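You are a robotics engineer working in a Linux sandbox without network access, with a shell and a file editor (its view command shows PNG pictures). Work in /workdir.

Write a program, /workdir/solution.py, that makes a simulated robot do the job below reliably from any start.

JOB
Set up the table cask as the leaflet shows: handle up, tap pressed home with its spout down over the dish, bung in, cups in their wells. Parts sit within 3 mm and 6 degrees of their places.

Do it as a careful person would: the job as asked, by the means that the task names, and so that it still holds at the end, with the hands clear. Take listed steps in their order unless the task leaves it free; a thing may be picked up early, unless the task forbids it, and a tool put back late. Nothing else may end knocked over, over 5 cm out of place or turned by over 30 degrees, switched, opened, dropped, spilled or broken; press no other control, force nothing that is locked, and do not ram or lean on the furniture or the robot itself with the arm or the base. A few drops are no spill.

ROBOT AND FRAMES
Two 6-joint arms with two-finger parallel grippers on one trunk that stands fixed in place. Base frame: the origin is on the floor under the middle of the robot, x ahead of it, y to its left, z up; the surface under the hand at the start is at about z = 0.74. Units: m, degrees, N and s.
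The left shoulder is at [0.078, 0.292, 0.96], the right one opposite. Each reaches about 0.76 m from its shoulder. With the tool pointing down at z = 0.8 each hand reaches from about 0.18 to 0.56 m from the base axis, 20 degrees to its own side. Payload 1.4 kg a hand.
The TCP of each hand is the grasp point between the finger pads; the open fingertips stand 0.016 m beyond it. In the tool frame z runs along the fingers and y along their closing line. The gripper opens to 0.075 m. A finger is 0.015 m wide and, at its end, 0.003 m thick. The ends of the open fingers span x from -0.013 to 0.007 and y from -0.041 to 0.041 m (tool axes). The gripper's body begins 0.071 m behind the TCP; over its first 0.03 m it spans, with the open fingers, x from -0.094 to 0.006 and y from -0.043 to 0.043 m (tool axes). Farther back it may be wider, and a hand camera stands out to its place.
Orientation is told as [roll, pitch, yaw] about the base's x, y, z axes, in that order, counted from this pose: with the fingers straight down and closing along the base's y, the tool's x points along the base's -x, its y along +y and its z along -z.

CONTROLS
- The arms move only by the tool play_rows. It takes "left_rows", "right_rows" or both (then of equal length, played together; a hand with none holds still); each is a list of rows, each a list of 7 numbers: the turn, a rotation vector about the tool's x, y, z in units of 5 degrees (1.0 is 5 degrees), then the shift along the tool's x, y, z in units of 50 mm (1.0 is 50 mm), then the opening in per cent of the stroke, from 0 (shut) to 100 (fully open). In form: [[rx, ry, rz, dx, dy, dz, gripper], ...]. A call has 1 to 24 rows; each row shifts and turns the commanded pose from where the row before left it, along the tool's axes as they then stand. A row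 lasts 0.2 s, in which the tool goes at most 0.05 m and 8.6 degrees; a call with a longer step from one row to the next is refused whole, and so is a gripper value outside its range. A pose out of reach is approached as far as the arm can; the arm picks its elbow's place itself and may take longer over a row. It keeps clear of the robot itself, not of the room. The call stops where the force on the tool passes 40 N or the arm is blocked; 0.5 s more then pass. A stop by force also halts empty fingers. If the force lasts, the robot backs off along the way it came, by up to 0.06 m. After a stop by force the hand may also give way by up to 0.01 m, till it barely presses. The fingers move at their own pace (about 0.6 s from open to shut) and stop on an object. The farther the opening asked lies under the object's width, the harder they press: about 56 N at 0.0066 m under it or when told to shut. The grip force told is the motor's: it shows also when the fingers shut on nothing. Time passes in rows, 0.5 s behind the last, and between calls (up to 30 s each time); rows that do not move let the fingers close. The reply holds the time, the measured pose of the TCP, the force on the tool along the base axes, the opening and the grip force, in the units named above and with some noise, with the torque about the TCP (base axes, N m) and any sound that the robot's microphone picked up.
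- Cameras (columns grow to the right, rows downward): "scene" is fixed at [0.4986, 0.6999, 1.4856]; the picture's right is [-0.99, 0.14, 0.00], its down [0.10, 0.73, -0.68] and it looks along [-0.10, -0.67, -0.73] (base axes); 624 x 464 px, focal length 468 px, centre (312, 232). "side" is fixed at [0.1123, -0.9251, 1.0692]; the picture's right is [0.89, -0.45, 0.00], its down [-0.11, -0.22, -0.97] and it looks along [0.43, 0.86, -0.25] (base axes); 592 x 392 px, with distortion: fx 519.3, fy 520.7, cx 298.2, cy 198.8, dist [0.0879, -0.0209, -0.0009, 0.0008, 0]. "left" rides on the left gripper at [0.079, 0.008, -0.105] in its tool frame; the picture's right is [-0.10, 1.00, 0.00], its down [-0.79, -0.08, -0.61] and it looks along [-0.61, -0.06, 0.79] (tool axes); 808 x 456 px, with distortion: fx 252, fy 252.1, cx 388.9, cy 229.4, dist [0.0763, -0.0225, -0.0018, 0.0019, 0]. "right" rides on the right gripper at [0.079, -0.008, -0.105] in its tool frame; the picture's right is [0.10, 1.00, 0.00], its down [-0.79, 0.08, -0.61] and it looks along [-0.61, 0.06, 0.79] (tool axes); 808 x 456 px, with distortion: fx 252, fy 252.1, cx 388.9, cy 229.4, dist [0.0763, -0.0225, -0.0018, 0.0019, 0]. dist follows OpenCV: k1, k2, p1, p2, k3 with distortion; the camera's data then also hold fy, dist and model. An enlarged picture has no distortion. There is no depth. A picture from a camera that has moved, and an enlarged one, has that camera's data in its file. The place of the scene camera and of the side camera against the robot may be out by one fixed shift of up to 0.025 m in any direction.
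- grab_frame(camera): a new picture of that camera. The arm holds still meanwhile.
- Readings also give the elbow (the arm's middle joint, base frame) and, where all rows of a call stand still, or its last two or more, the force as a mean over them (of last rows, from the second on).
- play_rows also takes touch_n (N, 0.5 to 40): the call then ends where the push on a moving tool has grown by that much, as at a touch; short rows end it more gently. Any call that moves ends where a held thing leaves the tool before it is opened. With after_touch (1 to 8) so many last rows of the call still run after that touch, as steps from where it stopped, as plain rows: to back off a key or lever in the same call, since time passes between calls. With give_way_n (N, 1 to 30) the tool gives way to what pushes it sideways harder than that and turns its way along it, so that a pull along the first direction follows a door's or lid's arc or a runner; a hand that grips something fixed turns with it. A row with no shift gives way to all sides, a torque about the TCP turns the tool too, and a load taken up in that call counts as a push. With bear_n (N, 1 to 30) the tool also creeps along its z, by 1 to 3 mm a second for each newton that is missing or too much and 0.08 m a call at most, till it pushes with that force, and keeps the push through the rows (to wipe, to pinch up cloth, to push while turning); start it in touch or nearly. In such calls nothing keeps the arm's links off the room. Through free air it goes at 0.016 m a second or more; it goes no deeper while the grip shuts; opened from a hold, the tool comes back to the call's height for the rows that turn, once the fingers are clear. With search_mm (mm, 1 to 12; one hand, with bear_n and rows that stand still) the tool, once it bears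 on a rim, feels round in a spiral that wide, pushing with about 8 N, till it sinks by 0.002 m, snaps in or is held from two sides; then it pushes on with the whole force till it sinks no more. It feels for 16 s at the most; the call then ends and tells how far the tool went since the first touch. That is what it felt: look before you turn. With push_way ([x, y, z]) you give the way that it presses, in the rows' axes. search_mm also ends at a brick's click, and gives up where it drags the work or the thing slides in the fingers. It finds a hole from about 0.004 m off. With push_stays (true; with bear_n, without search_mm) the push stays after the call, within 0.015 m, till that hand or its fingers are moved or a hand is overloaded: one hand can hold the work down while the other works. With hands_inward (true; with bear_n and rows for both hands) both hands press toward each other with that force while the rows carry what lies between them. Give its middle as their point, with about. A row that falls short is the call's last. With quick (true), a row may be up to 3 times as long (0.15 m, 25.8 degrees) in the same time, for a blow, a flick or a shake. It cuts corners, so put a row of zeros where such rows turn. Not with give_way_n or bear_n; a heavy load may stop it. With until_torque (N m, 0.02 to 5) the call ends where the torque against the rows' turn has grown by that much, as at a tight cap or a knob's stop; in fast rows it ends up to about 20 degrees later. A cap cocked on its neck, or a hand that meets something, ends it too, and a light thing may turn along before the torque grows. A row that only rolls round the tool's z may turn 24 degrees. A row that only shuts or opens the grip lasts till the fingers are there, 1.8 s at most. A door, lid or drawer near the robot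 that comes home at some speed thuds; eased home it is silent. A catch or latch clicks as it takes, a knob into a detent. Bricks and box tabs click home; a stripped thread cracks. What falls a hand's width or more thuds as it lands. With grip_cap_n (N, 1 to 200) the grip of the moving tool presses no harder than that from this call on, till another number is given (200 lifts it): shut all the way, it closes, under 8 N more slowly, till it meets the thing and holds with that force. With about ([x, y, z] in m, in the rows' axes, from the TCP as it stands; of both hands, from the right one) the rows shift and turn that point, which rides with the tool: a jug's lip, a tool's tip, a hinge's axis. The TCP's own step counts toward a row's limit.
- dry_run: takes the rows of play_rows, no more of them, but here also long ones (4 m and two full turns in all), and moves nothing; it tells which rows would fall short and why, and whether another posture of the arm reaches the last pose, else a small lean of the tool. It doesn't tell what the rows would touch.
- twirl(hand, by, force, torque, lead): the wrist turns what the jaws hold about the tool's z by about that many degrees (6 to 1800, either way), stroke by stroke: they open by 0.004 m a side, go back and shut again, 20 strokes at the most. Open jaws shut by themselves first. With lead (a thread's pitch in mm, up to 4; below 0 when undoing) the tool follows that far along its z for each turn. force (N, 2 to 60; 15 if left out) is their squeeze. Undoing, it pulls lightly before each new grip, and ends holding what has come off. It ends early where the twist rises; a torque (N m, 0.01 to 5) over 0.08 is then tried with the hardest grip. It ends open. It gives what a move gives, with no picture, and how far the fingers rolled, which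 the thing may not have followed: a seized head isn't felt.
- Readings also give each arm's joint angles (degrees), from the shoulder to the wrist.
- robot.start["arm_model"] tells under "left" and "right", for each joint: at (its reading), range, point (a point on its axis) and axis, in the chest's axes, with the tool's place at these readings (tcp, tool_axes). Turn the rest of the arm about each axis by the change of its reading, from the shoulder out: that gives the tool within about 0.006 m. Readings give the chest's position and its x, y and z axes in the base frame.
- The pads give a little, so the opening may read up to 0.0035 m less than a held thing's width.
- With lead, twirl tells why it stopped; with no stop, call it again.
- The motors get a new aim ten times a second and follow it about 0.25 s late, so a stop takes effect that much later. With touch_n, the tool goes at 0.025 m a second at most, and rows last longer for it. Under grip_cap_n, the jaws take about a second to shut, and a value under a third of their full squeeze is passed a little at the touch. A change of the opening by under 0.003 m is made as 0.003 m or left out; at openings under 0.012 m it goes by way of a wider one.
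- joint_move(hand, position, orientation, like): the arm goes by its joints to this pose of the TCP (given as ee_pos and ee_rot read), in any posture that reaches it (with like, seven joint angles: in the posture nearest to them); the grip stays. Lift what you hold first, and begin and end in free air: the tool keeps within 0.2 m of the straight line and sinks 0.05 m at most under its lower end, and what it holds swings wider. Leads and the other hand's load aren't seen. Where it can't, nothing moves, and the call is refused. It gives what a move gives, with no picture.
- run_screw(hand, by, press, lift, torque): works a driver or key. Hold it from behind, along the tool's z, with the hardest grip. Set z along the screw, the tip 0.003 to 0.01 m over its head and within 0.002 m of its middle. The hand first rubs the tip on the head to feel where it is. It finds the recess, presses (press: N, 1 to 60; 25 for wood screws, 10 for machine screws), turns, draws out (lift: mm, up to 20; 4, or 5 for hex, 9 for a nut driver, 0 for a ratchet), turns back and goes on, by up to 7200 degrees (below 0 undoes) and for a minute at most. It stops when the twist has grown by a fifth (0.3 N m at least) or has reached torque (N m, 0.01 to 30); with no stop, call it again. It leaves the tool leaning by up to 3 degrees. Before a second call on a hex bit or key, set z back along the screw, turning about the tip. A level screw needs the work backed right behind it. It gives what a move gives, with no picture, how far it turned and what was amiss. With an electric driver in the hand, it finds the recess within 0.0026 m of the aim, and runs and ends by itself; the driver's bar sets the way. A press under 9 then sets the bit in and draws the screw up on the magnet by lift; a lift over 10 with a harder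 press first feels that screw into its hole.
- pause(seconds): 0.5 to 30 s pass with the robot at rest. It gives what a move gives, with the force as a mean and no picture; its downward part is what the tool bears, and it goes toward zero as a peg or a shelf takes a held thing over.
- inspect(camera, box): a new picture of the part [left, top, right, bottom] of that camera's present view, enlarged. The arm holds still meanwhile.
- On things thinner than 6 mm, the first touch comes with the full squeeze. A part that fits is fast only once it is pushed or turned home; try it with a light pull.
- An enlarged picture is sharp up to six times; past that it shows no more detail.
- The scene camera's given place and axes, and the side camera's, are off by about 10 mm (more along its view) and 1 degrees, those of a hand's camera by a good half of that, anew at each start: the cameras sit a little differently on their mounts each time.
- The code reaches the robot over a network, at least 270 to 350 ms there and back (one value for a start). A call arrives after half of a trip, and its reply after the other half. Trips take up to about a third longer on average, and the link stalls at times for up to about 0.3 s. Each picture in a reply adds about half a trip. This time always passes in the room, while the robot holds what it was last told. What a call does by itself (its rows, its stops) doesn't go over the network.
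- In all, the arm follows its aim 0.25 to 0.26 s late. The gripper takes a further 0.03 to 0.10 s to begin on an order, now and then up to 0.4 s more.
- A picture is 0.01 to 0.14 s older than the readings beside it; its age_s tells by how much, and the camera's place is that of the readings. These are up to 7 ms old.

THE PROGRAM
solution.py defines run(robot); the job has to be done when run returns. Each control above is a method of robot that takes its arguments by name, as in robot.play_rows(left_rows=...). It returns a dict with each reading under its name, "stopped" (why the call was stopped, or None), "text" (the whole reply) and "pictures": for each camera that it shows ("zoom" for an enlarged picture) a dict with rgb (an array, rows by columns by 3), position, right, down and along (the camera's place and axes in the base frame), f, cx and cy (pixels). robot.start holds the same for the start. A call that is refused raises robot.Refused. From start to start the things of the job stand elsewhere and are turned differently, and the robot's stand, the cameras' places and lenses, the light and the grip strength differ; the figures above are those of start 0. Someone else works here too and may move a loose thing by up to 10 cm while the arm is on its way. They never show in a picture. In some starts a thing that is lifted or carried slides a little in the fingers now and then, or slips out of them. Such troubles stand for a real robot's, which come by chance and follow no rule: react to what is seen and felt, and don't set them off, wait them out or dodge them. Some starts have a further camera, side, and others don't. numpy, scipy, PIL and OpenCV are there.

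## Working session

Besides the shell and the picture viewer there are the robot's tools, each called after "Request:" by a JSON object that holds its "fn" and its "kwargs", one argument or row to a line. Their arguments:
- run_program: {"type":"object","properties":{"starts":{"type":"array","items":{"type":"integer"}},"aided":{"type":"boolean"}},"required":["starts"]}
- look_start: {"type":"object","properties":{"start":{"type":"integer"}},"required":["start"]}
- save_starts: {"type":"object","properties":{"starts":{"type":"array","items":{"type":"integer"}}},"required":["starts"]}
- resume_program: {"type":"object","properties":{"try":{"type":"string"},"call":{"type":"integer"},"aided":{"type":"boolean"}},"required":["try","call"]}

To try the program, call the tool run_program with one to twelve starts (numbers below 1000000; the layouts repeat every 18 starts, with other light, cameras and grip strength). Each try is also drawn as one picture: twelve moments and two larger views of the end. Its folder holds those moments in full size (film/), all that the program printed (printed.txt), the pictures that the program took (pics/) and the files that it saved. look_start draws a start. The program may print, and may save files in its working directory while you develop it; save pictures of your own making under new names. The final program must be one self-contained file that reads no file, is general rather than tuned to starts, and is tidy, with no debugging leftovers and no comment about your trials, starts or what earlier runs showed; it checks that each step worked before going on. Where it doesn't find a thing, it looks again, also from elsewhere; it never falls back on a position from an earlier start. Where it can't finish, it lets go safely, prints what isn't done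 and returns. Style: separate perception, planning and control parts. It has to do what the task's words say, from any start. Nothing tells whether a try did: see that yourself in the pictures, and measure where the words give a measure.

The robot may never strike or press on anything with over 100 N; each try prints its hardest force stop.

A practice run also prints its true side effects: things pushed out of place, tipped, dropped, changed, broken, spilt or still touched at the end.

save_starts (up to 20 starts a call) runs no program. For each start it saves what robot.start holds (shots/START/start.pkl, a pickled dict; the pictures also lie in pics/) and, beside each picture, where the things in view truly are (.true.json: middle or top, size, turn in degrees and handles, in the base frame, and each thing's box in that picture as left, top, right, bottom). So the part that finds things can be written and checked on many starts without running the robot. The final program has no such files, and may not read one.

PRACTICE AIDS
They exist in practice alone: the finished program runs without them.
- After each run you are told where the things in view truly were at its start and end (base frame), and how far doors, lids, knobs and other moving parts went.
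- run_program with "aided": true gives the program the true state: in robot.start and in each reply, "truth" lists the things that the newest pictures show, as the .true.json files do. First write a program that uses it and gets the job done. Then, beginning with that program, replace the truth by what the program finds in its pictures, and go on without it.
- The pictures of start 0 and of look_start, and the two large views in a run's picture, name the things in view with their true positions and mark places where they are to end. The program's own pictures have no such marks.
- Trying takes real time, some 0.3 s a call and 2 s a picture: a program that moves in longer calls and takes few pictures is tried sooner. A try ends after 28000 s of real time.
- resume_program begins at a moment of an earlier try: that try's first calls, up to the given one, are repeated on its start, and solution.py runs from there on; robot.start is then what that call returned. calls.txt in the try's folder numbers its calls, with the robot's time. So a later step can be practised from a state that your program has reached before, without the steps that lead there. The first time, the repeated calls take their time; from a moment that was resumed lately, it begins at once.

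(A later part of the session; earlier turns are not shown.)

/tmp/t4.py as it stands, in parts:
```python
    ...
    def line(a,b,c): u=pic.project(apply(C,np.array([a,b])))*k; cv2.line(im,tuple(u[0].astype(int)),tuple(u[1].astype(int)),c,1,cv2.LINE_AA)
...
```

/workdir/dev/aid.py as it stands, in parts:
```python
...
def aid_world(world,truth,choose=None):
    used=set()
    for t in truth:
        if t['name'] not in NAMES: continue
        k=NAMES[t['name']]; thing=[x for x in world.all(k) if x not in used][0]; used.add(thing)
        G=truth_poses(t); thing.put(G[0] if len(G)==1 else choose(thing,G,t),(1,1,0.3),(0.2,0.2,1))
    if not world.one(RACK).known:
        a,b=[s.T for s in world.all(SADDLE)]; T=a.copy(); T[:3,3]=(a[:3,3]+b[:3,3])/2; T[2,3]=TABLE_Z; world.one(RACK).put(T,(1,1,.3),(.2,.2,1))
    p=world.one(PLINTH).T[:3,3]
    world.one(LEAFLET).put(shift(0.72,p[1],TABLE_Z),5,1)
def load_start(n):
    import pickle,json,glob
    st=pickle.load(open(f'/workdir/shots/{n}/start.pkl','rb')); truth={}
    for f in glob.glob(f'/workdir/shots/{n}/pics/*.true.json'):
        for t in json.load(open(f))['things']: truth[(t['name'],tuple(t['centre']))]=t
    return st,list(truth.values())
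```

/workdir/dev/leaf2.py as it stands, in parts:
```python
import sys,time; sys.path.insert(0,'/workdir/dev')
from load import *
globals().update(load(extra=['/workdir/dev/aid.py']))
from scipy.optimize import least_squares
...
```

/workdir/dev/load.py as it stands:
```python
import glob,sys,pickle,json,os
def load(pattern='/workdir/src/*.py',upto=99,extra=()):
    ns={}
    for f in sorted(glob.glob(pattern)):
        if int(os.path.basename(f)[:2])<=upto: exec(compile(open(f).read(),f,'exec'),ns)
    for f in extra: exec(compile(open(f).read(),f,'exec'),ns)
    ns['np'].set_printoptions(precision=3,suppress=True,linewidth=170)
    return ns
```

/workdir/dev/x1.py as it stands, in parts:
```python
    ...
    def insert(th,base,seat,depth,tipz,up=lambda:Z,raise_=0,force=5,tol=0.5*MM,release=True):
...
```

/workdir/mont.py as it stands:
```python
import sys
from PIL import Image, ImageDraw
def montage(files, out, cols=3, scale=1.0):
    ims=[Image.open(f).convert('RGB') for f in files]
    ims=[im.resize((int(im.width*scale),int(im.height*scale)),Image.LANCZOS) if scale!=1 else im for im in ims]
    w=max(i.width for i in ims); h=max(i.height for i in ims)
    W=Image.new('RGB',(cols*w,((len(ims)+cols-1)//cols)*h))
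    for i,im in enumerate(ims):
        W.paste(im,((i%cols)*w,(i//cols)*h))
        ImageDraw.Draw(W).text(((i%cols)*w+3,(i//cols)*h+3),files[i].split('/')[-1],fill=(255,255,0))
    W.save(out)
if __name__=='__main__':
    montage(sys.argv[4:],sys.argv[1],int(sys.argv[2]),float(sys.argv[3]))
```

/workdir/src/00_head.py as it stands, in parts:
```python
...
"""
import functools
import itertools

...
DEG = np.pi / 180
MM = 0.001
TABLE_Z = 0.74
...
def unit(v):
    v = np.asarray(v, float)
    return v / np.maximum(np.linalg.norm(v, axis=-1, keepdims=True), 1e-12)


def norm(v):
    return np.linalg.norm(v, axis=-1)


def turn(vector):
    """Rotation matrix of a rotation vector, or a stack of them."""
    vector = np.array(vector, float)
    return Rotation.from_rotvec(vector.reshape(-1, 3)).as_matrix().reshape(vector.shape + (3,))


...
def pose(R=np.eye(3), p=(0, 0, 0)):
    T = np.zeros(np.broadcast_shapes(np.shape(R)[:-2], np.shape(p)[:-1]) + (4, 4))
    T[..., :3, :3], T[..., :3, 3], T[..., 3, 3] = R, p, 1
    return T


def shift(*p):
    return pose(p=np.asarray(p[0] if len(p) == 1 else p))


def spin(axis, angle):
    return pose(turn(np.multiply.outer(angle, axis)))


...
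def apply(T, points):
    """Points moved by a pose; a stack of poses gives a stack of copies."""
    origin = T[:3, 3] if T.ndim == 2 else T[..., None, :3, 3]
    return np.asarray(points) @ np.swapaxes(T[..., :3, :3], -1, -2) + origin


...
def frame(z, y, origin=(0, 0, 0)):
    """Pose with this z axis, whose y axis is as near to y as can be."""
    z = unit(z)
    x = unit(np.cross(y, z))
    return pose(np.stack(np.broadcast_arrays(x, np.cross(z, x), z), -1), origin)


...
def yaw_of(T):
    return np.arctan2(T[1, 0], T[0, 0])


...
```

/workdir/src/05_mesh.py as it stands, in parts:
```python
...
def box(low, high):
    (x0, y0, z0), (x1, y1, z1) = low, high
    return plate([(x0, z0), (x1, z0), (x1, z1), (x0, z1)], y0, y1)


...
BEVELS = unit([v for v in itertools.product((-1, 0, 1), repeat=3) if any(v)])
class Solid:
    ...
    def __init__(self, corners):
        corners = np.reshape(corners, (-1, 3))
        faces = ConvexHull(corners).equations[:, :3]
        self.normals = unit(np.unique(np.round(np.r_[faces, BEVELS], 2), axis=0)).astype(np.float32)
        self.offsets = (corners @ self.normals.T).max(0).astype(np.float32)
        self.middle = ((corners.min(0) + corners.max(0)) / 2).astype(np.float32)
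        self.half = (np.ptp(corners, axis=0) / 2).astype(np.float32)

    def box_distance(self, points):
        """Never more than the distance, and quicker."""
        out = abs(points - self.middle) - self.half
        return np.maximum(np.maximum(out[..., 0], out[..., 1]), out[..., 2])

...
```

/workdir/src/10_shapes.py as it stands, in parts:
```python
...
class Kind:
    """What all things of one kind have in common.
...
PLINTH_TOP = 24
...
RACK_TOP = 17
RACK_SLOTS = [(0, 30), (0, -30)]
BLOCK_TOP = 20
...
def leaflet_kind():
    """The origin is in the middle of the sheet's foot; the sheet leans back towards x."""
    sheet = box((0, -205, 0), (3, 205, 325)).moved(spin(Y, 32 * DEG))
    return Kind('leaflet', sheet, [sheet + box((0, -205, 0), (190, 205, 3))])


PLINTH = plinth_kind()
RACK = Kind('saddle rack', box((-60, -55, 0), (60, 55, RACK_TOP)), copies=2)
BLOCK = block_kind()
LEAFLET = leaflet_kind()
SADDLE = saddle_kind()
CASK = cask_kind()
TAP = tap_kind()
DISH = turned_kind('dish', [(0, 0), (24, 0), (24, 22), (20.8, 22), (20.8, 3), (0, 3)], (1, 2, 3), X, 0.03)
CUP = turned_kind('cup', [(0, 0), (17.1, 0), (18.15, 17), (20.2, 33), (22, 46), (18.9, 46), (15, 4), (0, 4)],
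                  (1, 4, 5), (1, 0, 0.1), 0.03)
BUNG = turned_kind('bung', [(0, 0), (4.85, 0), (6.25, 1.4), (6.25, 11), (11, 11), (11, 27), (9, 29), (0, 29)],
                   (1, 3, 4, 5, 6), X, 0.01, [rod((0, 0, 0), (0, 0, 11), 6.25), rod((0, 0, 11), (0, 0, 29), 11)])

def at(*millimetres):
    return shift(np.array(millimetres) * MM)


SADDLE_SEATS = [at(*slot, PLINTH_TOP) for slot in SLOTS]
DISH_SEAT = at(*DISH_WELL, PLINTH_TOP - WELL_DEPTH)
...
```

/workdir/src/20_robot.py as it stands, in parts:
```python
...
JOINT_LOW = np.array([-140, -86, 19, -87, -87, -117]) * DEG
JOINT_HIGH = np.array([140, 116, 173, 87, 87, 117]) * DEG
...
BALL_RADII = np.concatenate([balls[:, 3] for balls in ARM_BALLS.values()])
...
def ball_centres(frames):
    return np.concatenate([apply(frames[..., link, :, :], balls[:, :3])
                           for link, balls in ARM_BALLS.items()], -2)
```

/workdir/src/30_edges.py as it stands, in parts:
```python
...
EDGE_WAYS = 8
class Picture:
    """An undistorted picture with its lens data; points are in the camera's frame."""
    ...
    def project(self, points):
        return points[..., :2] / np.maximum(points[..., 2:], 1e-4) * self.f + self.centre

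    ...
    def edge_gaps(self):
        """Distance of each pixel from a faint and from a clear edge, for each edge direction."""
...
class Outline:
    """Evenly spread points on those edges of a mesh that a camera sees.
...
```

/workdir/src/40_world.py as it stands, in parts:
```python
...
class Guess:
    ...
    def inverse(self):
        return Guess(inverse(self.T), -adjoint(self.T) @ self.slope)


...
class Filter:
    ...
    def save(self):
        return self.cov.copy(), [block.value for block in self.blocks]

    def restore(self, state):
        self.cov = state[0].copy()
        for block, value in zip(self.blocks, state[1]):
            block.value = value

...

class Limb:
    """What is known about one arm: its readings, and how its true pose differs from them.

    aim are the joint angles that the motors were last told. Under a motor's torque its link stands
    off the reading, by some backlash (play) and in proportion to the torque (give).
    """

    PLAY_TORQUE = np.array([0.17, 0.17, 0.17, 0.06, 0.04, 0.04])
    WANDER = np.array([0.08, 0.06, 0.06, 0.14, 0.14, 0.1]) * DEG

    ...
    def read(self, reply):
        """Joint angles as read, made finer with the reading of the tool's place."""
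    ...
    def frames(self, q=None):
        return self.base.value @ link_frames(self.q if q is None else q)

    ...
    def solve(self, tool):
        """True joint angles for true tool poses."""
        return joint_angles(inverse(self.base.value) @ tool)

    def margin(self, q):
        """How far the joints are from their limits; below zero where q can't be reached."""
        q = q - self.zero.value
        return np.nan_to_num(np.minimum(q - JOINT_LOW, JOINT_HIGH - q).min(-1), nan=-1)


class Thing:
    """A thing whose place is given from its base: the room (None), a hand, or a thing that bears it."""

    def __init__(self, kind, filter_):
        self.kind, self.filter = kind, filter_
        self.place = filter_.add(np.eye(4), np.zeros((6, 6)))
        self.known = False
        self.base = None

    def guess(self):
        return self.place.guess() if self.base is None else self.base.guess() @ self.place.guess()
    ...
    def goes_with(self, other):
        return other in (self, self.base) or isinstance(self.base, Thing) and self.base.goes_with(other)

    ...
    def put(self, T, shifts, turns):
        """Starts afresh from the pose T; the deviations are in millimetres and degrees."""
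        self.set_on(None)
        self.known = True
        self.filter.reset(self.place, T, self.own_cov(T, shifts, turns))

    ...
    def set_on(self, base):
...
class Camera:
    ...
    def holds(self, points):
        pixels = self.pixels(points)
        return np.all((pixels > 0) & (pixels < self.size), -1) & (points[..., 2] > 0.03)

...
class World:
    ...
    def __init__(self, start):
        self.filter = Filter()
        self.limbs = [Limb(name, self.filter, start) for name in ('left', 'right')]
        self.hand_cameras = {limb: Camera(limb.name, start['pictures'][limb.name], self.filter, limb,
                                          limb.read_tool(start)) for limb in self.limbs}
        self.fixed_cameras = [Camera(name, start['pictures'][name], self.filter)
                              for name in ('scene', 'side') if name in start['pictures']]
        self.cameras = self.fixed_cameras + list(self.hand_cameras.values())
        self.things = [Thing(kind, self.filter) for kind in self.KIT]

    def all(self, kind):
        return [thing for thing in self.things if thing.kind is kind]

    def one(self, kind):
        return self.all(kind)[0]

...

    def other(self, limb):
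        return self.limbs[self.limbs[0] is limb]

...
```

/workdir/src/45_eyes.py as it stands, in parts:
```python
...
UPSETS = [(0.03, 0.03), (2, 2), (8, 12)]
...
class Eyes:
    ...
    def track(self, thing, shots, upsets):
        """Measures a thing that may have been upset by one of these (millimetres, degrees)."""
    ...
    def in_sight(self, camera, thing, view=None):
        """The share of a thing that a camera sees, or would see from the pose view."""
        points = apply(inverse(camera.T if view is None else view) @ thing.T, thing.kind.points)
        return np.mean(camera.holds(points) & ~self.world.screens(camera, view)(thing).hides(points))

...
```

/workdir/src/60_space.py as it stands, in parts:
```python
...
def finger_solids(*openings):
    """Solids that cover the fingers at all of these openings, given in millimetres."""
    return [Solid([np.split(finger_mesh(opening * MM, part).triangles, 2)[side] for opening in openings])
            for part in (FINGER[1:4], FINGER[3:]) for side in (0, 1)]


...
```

```bash
cd /workdir && python - <<'E'
import re
def sub(f,a,b,n=1):
    s=open(f).read(); assert s.count(a)>=1,(f,a); open(f,'w').write(s.replace(a,b) if n==0 else s.replace(a,b,n))
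sub('src/10_shapes.py','''    sheet = box((0, -205, 0), (3, 205, 325)).moved(spin(Y, 32 * DEG))
    return Kind('leaflet', sheet, [sheet + box((0, -205, 0), (190, 205, 3))])
''','''    sheet = box((0, -210, 0), (2, 210, 303)).moved(shift(0, 0, 2 * MM) @ spin(Y, 29.3 * DEG))
    return Kind('leaflet', sheet + box((0, -210, 0), (191, 210, 2)))
''')
sub('src/40_world.py','''        """How far the joints are from their limits; below zero where q can't be reached."""
        q = q - self.zero.value
        return np.nan_to_num(np.minimum(q - JOINT_LOW, JOINT_HIGH - q).min(-1), nan=-1)
''','''        """How far the joints are from their limits; below zero where q can't be reached.

        The last degrees of the elbow count less, since they add so little reach.
        """
        q = q - self.zero.value
        bend = q[..., 2] - JOINT_LOW[2]
        reserve = 0.28 * bend * (abs(bend) + 10 * DEG)
        return np.nan_to_num(np.minimum(np.minimum(q - JOINT_LOW, JOINT_HIGH - q).min(-1), reserve), nan=-1)

    def reach(self, tools, point=np.zeros(3)):
        """Joint angles for tool poses, which lean a little about a point where they have to."""
        q = self.solve(tools[..., None, :, :] @ shift(point) @ LEANS @ shift(-point))
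        first = np.argmax(self.margin(q) > 0, -1)
        return np.take_along_axis(q, first[..., None, None], -2)[..., 0, :]
''')
sub('src/40_world.py','''class Limb:
''','''LEANS = pose(turn(np.concatenate([[np.zeros(3)]] + [BEVELS * a * DEG for a in (0.5, 1, 2, 3, 4.5, 6)])))


class Limb:
''')
sub('src/40_world.py','''    def other(self, limb):
''','''    def riders(self, thing):
        """All that a thing or a hand bears."""
        return [other for other in self.things if other is not thing and other.goes_with(thing)]

    @contextlib.contextmanager
    def imagined(self):
        """Within this, things can be put elsewhere in thought."""
        state, bases = self.filter.save(), [(thing.base, thing.known) for thing in self.things]
        held = [limb.held for limb in self.limbs]
        try:
            yield
        finally:
            self.filter.restore(state)
            for thing, (base, known) in zip(self.things, bases):
                thing.base, thing.known = base, known
            for limb, thing in zip(self.limbs, held):
                limb.held = thing

    def other(self, limb):
''')
sub('src/00_head.py','import functools\n','import contextlib\nimport functools\n')
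sub('dev/aid.py','''    world.one(LEAFLET).put(shift(0.72,p[1],TABLE_Z),5,1)''','''    world.one(LEAFLET).put(shift(0.72,p[1],TABLE_Z),5,1)''')
E
cat > src/50_finder.py <<'E'


# ======================================================================================
# Perception: finding things anywhere on the table
# ======================================================================================

TABLE_AREA = np.array([(0.13, -0.66), (0.93, 0.66)])
FOUND_MATCH = 0.7


def directions(count):
    z = np.linspace(-1, 1, count + 2)[1:-1]
    a = np.arange(count) * np.pi * (3 - 5 ** 0.5)
    return np.c_[np.sqrt(1 - z * z) * np.cos(a), np.sqrt(1 - z * z) * np.sin(a), z]


class Sketch:
    """A mesh's outline as seen from all round: for each direction, points and their tangents."""

    VIEWS = directions(200)
    COUNT = 64

    def __init__(self, mesh):
        self.mesh = mesh
        corners = mesh.triangles.reshape(-1, 3)
        self.middle = (corners.min(0) + corners.max(0)) / 2
        self.radius = norm(corners - self.middle).max()
        distance = 0.5 + self.radius
        paper = Picture(dict(rgb=np.zeros((400, 400, 3)), f=150 * distance / self.radius, cx=200, cy=200,
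                             right=X, down=Y, along=Z, position=np.zeros(3)))
        points, tangents = [], []
        for view in self.VIEWS:
            outline = Outline(mesh, inverse(frame(-view, (0.3, 0.9, 0.1), self.middle + distance * view)), paper)
            pick = np.linspace(0, len(outline) - 1, self.COUNT).astype(int)
            points.append(outline.local[pick])
            tangents.append(unit(np.diff(mesh.ends[outline.line[pick]], axis=1)[:, 0]))
        self.points, self.tangents = np.float32(points), np.float32(tangents)


class View:
    """A picture made ready for the search; hidden marks what the arms and tall known things cover."""

    def __init__(self, world, camera, picture, sought):
        self.camera, self.picture, self.C = camera, picture, inverse(camera.T)
        self.hidden = np.zeros(picture.size[::-1], np.uint8)
        shapes = [(thing.T, solid.corners) for thing in world.known() for solid in thing.kind.solids
                  if not thing.goes_with(sought) and thing.kind not in (PLINTH, RACK)]
        for limb in world.limbs:
            shapes += [(limb.T, solid.corners) for solid in finger_solids(round(limb.opening / MM))]
            if limb is not camera.limb:
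                shapes += [(shift(centre), BEVELS * radius)
                           for centre, radius in zip(ball_centres(limb.frames()), BALL_RADII)]
        for T, corners in shapes:
            points = apply(self.C @ T, corners)
            if points[:, 2].min() > 0.01:
                hull = cv2.convexHull(np.clip(picture.project(points), -9000, 9000).astype(np.int32))
                cv2.fillConvexPoly(self.hidden, hull, 1)
        self.hidden = cv2.dilate(self.hidden, np.ones((5, 5), np.uint8)) > 0

    def places(self, points):
        """Rows and columns of points in the camera's frame, and which of them are in sight."""
        pixels = self.picture.project(points)
        inside = self.picture.holds(pixels) & (points[..., 2] > 0.02)
        u, v = np.moveaxis((pixels * inside[..., None] + 0.5).astype(int), -1, 0)
        return v, u, inside & ~self.hidden[v, u]

    def near_edges(self, points, reach):
        """Which points of the room have an edge within reach."""
        points = apply(self.C, points)
        v, u, seen = self.places(points)
        return seen & (self.picture.edge_gaps()[:, v, u, 1].min(0) < reach * self.picture.f / points[:, 2] + 2)

    def scores(self, sketch, poses, slack):
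        """How well the sketch lies on edges, give or take slack, in each of these poses."""
        T = (self.C @ poses).astype(np.float32)
        view = np.argmax((inverse(T)[:, :3, 3] - sketch.middle) @ sketch.VIEWS.T, 1)
        points = apply(T, sketch.points[view])
        tangents = sketch.tangents[view] @ np.swapaxes(T[:, :3, :3], 1, 2)
        along = tangents[..., :2] - points[..., :2] * tangents[..., 2:] / points[..., 2:]
        way = np.round(np.arctan2(-along[..., 0], along[..., 1]) * EDGE_WAYS / np.pi).astype(int) % EDGE_WAYS
        v, u, seen = self.places(points)
        slack = np.maximum(slack * self.picture.f / points[..., 2:], 2)
        near = np.clip(1 - self.picture.edge_gaps()[way, v, u] / slack, 0, 1) @ [0.35, 0.65]
        return np.where(seen, near, 0.2).mean(1)


def distinct(poses, points, apart, count):
    """The first poses that put some points apart from where the poses before them do."""
    moved = apply(poses, points)
    open_ = np.ones(len(poses), bool)
    chosen = []
    while open_.any() and len(chosen) < count:
        chosen.append(np.argmax(open_))
        open_ &= norm(moved - moved[chosen[-1]]).max(1) > apart
    return chosen


class Finder:
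    def __init__(self, world, eyes):
        self.world, self.eyes = world, eyes
        self.rng = np.random.default_rng(0)
        self.sketches = {}

    def sketch(self, thing):
        """The Sketch of a thing with all that it bears."""
        riders = self.world.riders(thing)
        places = [inverse(thing.T) @ rider.T for rider in riders]
        key = (thing.kind, *(tuple(np.round(T[:3, 3], 2)) for T in places))
        if key not in self.sketches:
            self.sketches[key] = Sketch(sum((rider.kind.mesh.moved(T) for rider, T in zip(riders, places)),
                                            thing.kind.mesh))
        return self.sketches[key]

    def rests(self, thing, sketch, view, area, count):
        """Random poses of a thing at rest in an area, on the table or on something flat."""
        spots = np.c_[self.rng.uniform(*area, (4 * count, 2)), np.full(4 * count, TABLE_Z)]
        free = np.ones(len(spots), bool)
        for other in self.world.known():
            if not other.goes_with(thing) and not other.limb:
                local = apply(inverse(other.T), spots + 8 * MM * Z)
                covered = np.min([solid.box_distance(local) for solid in other.kind.solids], 0) < 0
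                if other.kind in FLAT_TOPS and thing.kind.mass:
                    spots[covered, 2] += FLAT_TOPS[other.kind]
                else:
                    free &= ~covered
        if sketch.radius < 0.1:
            free &= view.near_edges(spots + sketch.radius / 2 * Z, sketch.radius / 2)
        spots = spots[free][:count]
        rests = np.array([shift(-apply(rest, sketch.middle) * [1, 1, 0]) @ rest for rest in thing.kind.rests])
        odds = np.where(np.arange(len(rests)) == 0, 1, 1 if thing.kind is TAP else 0.6)
        return (pose(p=spots) @ spin(Z, self.rng.uniform(0, 2 * np.pi, len(spots)))
                @ rests[self.rng.choice(len(rests), len(spots), p=odds / odds.sum())])

    def search(self, thing, view, area, count, keep, by_place):
        """The poses in an area that best fit a view, with their scores; distinct in place or in pose."""
        sketch = self.sketch(thing)
        poses = self.rests(thing, sketch, view, area, count)
        if not len(poses):
            return []
        marks = sketch.middle + sketch.radius * np.array([Z, -Z] if thing.kind.round else [Z, -Z, X, Y])
        slack = np.clip(sketch.radius / 4, 5 * MM, 25 * MM)
        for seeds in (200, 100, 50, 30, 0):
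            scores = np.concatenate([view.scores(sketch, part, slack)
                                     for part in np.array_split(poses, 1 + len(poses) // 4000)])
            order = np.argsort(-scores)[:3000]
            poses, scores = poses[order], scores[order]
            if seeds:
                best = poses[distinct(poses, marks, 1.5 * slack, seeds)]
                poses = np.repeat(best, 30, 0)
                jolt = self.rng.normal(size=(len(poses), 3)) * 0.6 * slack * (np.arange(len(poses)) % 30 > 0)[:, None]
                middle = pose(p=apply(poses, sketch.middle[None])[:, 0])
                poses = (pose(p=jolt * [1, 1, 0]) @ middle @ spin(Z, 1.5 * jolt[:, 2] / sketch.radius)
                         @ inverse(middle) @ poses)
                slack *= 0.62
        chosen = distinct(poses, marks.mean(0, keepdims=True) if by_place else marks,
                          sketch.radius * (0.7 if by_place else 0.3), keep)
        return list(zip(poses[chosen], scores[chosen]))
E
python - <<'E'
def sub(f,a,b,n=1):
    s=open(f).read(); assert s.count(a)>=1,(f,a); open(f,'w').write(s.replace(a,b,n))
sub('/workdir/src/05_mesh.py','''        faces = ConvexHull(corners).equations[:, :3]
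        self.normals = unit(np.unique(np.round(np.r_[faces, BEVELS], 2), axis=0)).astype(np.float32)
''','''        hull = ConvexHull(corners)
        self.corners = corners[hull.vertices]
        self.normals = unit(np.unique(np.round(np.r_[hull.equations[:, :3], BEVELS], 2), axis=0)).astype(np.float32)
''')
sub('/workdir/src/10_shapes.py','''def at(*millimetres):''','''FLAT_TOPS = {PLINTH: PLINTH_TOP * MM, RACK: RACK_TOP * MM, BLOCK: BLOCK_TOP * MM}


def at(*millimetres):''')
sub('/workdir/src/10_shapes.py','''SADDLE_SEATS =''','''RACK_SEATS = [at(*slot, RACK_TOP) for slot in RACK_SLOTS]
SADDLE_SEATS =''')
E
cat > dev/find1.py <<'E'
import sys,time; sys.path.insert(0,'/workdir/dev')
from load import *
globals().update(load(extra=['/workdir/dev/aid.py']))
SK={}
for n in map(int,sys.argv[1:]):
    st,tr=load_start(n); w=World(st); aid_world(w,tr,lambda th,G,t:G[0]); E=Eyes(None,w); F=Finder(w,E); F.sketches=SK; cam=w.fixed_cameras[0]; pic=Picture(st['pictures']['scene'])
    for k in (PLINTH,CASK,BLOCK,CUP):
        for th in w.all(k):
            if th.known: E.track(th,[(cam,pic)],UPSETS[:1])
    for s in w.all(SADDLE): s.set_on(w.one(RACK))
    kn={th:th.known for th in w.things}
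    for th in w.things: th.known=False
    out=f'{n}:'; t=time.time()
    for k in (PLINTH,LEAFLET,CASK,RACK,BLOCK,DISH,CUP,TAP,BUNG):
        for th in w.all(k):
            r=F.search(th,View(w,cam,pic,th),TABLE_AREA,30000,6,True)
            if k is LEAFLET: th.put(r[0][0],1,1); th.known=True; out+=f' leaf{apply(th.T,[0.095,0,0])[:2]}{yaw_of(th.T)/DEG:.0f} {r[0][1]:.2f}'; continue
            cands=[x for x in w.all(k) if kn[x] and not x.known]
            hit=[(i,x) for i,(T,s) in enumerate(r) for x in cands if norm(apply(T,k.middle)-x.middle)<0.02]
            if hit:
                i,x=hit[0]; out+=f' {k.name[:4]} {i} {r[i][1]:.2f}/{r[i+1][1] if i+1<len(r) else 0:.2f}'
            else: x=cands[0] if cands else None; out+=f' {k.name[:4]} MISS({E.in_sight(cam,x) if x else -1:.1f})'
            if x:
                x.known=True
                for y in w.riders(x): y.known=True
    print(out,f'{time.time()-t:.0f}s',flush=True)
E
export OMP_NUM_THREADS=1; python dev/find1.py 0 1 2 3 4 5 6 7 8 > /tmp/a.txt 2>&1 & python dev/find1.py 9 10 11 12 13 14 15 16 17 > /tmp/b.txt 2>&1; wait; cat /tmp/a.txt /tmp/b.txt
```

```text
0: plin 0 0.68/0.43 leaf[ 0.814 -0.176]-0 0.58 cask 0 0.70/0.67 sadd 0 0.65/0.55 tap  0 0.59/0.53 dish 0 0.70/0.67 cup 0 0.67/0.66 cup 0 0.63/0.62 cup 1 0.61/0.55 cup 0 0.55/0.54 tap 0 0.54/0.40 bung 0 0.66/0.48 8s
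1: plin 0 0.79/0.47 leaf[0.807 0.056]-2 0.53 cask 0 0.54/0.49 sadd 0 0.63/0.56 tap  0 0.73/0.65 dish 0 0.71/0.71 cup 0 0.61/0.56 cup 1 0.54/0.54 cup 2 0.53/0.52 cup 2 0.53/0.53 tap 0 0.57/0.55 bung 0 0.76/0.46 7s
2: plin 0 0.66/0.45 leaf[0.825 0.003]-7 0.52 cask 0 0.78/0.73 sadd 0 0.66/0.53 tap  0 0.68/0.67 dish MISS(0.6) cup 0 0.73/0.69 cup 0 0.72/0.69 cup 0 0.68/0.64 cup 1 0.62/0.57 tap 0 0.48/0.43 bung 0 0.59/0.50 6s
3: plin 0 0.72/0.50 leaf[ 0.8   -0.044]4 0.57 cask 0 0.69/0.65 sadd 0 0.63/0.55 tap  0 0.54/0.54 dish 0 0.66/0.55 cup 0 0.71/0.71 cup 0 0.69/0.63 cup 1 0.63/0.54 cup MISS(0.4) tap 0 0.54/0.36 bung 0 0.62/0.47 6s
4: plin 0 0.71/0.49 leaf[ 0.524 -0.594]-112 0.42 cask MISS(1.0) sadd 0 0.70/0.68 tap  0 0.72/0.59 dish 0 0.67/0.56 cup 0 0.79/0.75 cup 1 0.75/0.71 cup 1 0.70/0.51 cup 5 0.45/0.00 tap 0 0.56/0.39 bung 0 0.62/0.42 6s
5: plin 0 0.72/0.42 leaf[ 0.805 -0.15 ]2 0.66 cask 0 0.64/0.57 sadd 0 0.64/0.59 tap  0 0.61/0.61 dish MISS(0.0) cup 0 0.65/0.64 cup 0 0.62/0.61 cup 1 0.61/0.60 cup MISS(0.5) tap 0 0.40/0.36 bung MISS(0.0) 6s
6: plin 0 0.79/0.47 leaf[0.805 0.262]-1 0.70 cask 0 0.71/0.66 sadd 0 0.66/0.66 tap  0 0.79/0.74 dish 0 0.77/0.66 cup 1 0.69/0.65 cup 1 0.66/0.62 cup 3 0.62/0.61 cup 3 0.61/0.58 tap 0 0.56/0.39 bung 0 0.70/0.48 6s
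7: plin 0 0.49/0.45 leaf[0.879 0.093]-5 0.53 cask 1 0.66/0.61 sadd 0 0.53/0.53 tap  0 0.69/0.62 dish 1 0.66/0.66 cup 0 0.78/0.77 cup 0 0.79/0.69 cup 0 0.76/0.64 cup 1 0.63/0.59 tap 1 0.53/0.47 bung MISS(0.9) 6s
8: plin 0 0.64/0.37 leaf[ 0.807 -0.035]0 0.66 cask 0 0.54/0.48 sadd 0 0.51/0.50 tap  MISS(0.1) dish 1 0.70/0.62 cup 2 0.62/0.60 cup 2 0.60/0.58 cup 2 0.60/0.60 cup MISS(1.0) tap 0 0.55/0.52 bung MISS(0.0) 6s
9: plin 0 0.68/0.41 leaf[0.804 0.109]-3 0.72 cask 0 0.56/0.51 sadd 0 0.70/0.62 tap  0 0.68/0.63 dish 1 0.68/0.67 cup 0 0.67/0.66 cup 0 0.67/0.60 cup 2 0.58/0.58 cup 3 0.56/0.55 tap 0 0.62/0.48 bung 0 0.77/0.50 8s
10: plin 0 0.86/0.50 leaf[0.812 0.105]-1 0.47 cask 1 0.66/0.61 sadd 0 0.65/0.57 tap  0 0.69/0.59 dish 0 0.68/0.60 cup 0 0.76/0.72 cup 1 0.75/0.69 cup 0 0.69/0.58 cup 2 0.60/0.50 tap 0 0.58/0.35 bung 0 0.69/0.41 7s
11: plin 0 0.65/0.39 leaf[0.796 0.133]-1 0.52 cask 0 0.59/0.53 sadd 0 0.67/0.62 tap  0 0.49/0.45 dish MISS(0.5) cup 0 0.63/0.60 cup 0 0.64/0.59 cup 1 0.54/0.53 cup 1 0.57/0.53 tap 0 0.42/0.38 bung MISS(0.0) 6s
12: plin 0 0.56/0.42 leaf[0.769 0.231]-0 0.62 cask 1 0.62/0.48 sadd 0 0.60/0.48 tap  0 0.78/0.74 dish 2 0.63/0.63 cup 0 0.72/0.65 cup 0 0.67/0.63 cup 0 0.65/0.55 cup MISS(1.0) tap 0 0.50/0.40 bung 0 0.57/0.54 6s
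13: plin 0 0.78/0.44 leaf[ 0.781 -0.026]6 0.60 cask 0 0.76/0.65 sadd 0 0.65/0.50 tap  0 0.68/0.65 dish 0 0.62/0.54 cup 0 0.69/0.68 cup 0 0.66/0.66 cup 0 0.63/0.59 cup 1 0.63/0.59 tap 0 0.50/0.37 bung 0 0.51/0.50 6s
14: plin 0 0.76/0.48 leaf[ 0.53 -0.66]-90 0.61 cask 0 0.65/0.61 sadd 0 0.72/0.59 tap  0 0.76/0.62 dish 0 0.70/0.59 cup 0 0.70/0.67 cup 0 0.69/0.66 cup 5 0.54/0.00 cup MISS(0.6) tap 0 0.55/0.47 bung 0 0.67/0.51 6s
15: plin 0 0.71/0.49 leaf[0.78  0.065]-6 0.70 cask 0 0.64/0.57 sadd 0 0.64/0.62 tap  0 0.61/0.58 dish 5 0.59/0.00 cup 0 0.66/0.65 cup 1 0.61/0.55 cup MISS(1.0) cup MISS(0.4) tap 0 0.56/0.42 bung 0 0.75/0.48 6s
16: plin MISS(0.9) leaf[0.814 0.151]-1 0.70 cask 0 0.56/0.54 sadd 0 0.63/0.60 tap  MISS(0.2) dish 0 0.73/0.62 cup 0 0.64/0.63 cup 1 0.63/0.61 cup MISS(1.0) cup 4 0.58/0.58 tap 4 0.36/0.36 bung 0 0.74/0.55 6s
17: plin 0 0.63/0.33 leaf[0.786 0.097]-1 0.72 cask 1 0.52/0.48 sadd 0 0.61/0.56 tap  0 0.52/0.47 dish 1 0.74/0.62 cup 2 0.63/0.60 cup 4 0.62/0.60 cup 4 0.57/0.56 cup 5 0.57/0.00 tap 0 0.52/0.42 bung 0 0.74/0.00 6s
```

```bash
cd /workdir && python mont.py /tmp/m.png 2 0.7 shots/7/pics/000_left.png shots/7/pics/000_right.png
```

```text
(no output)
```

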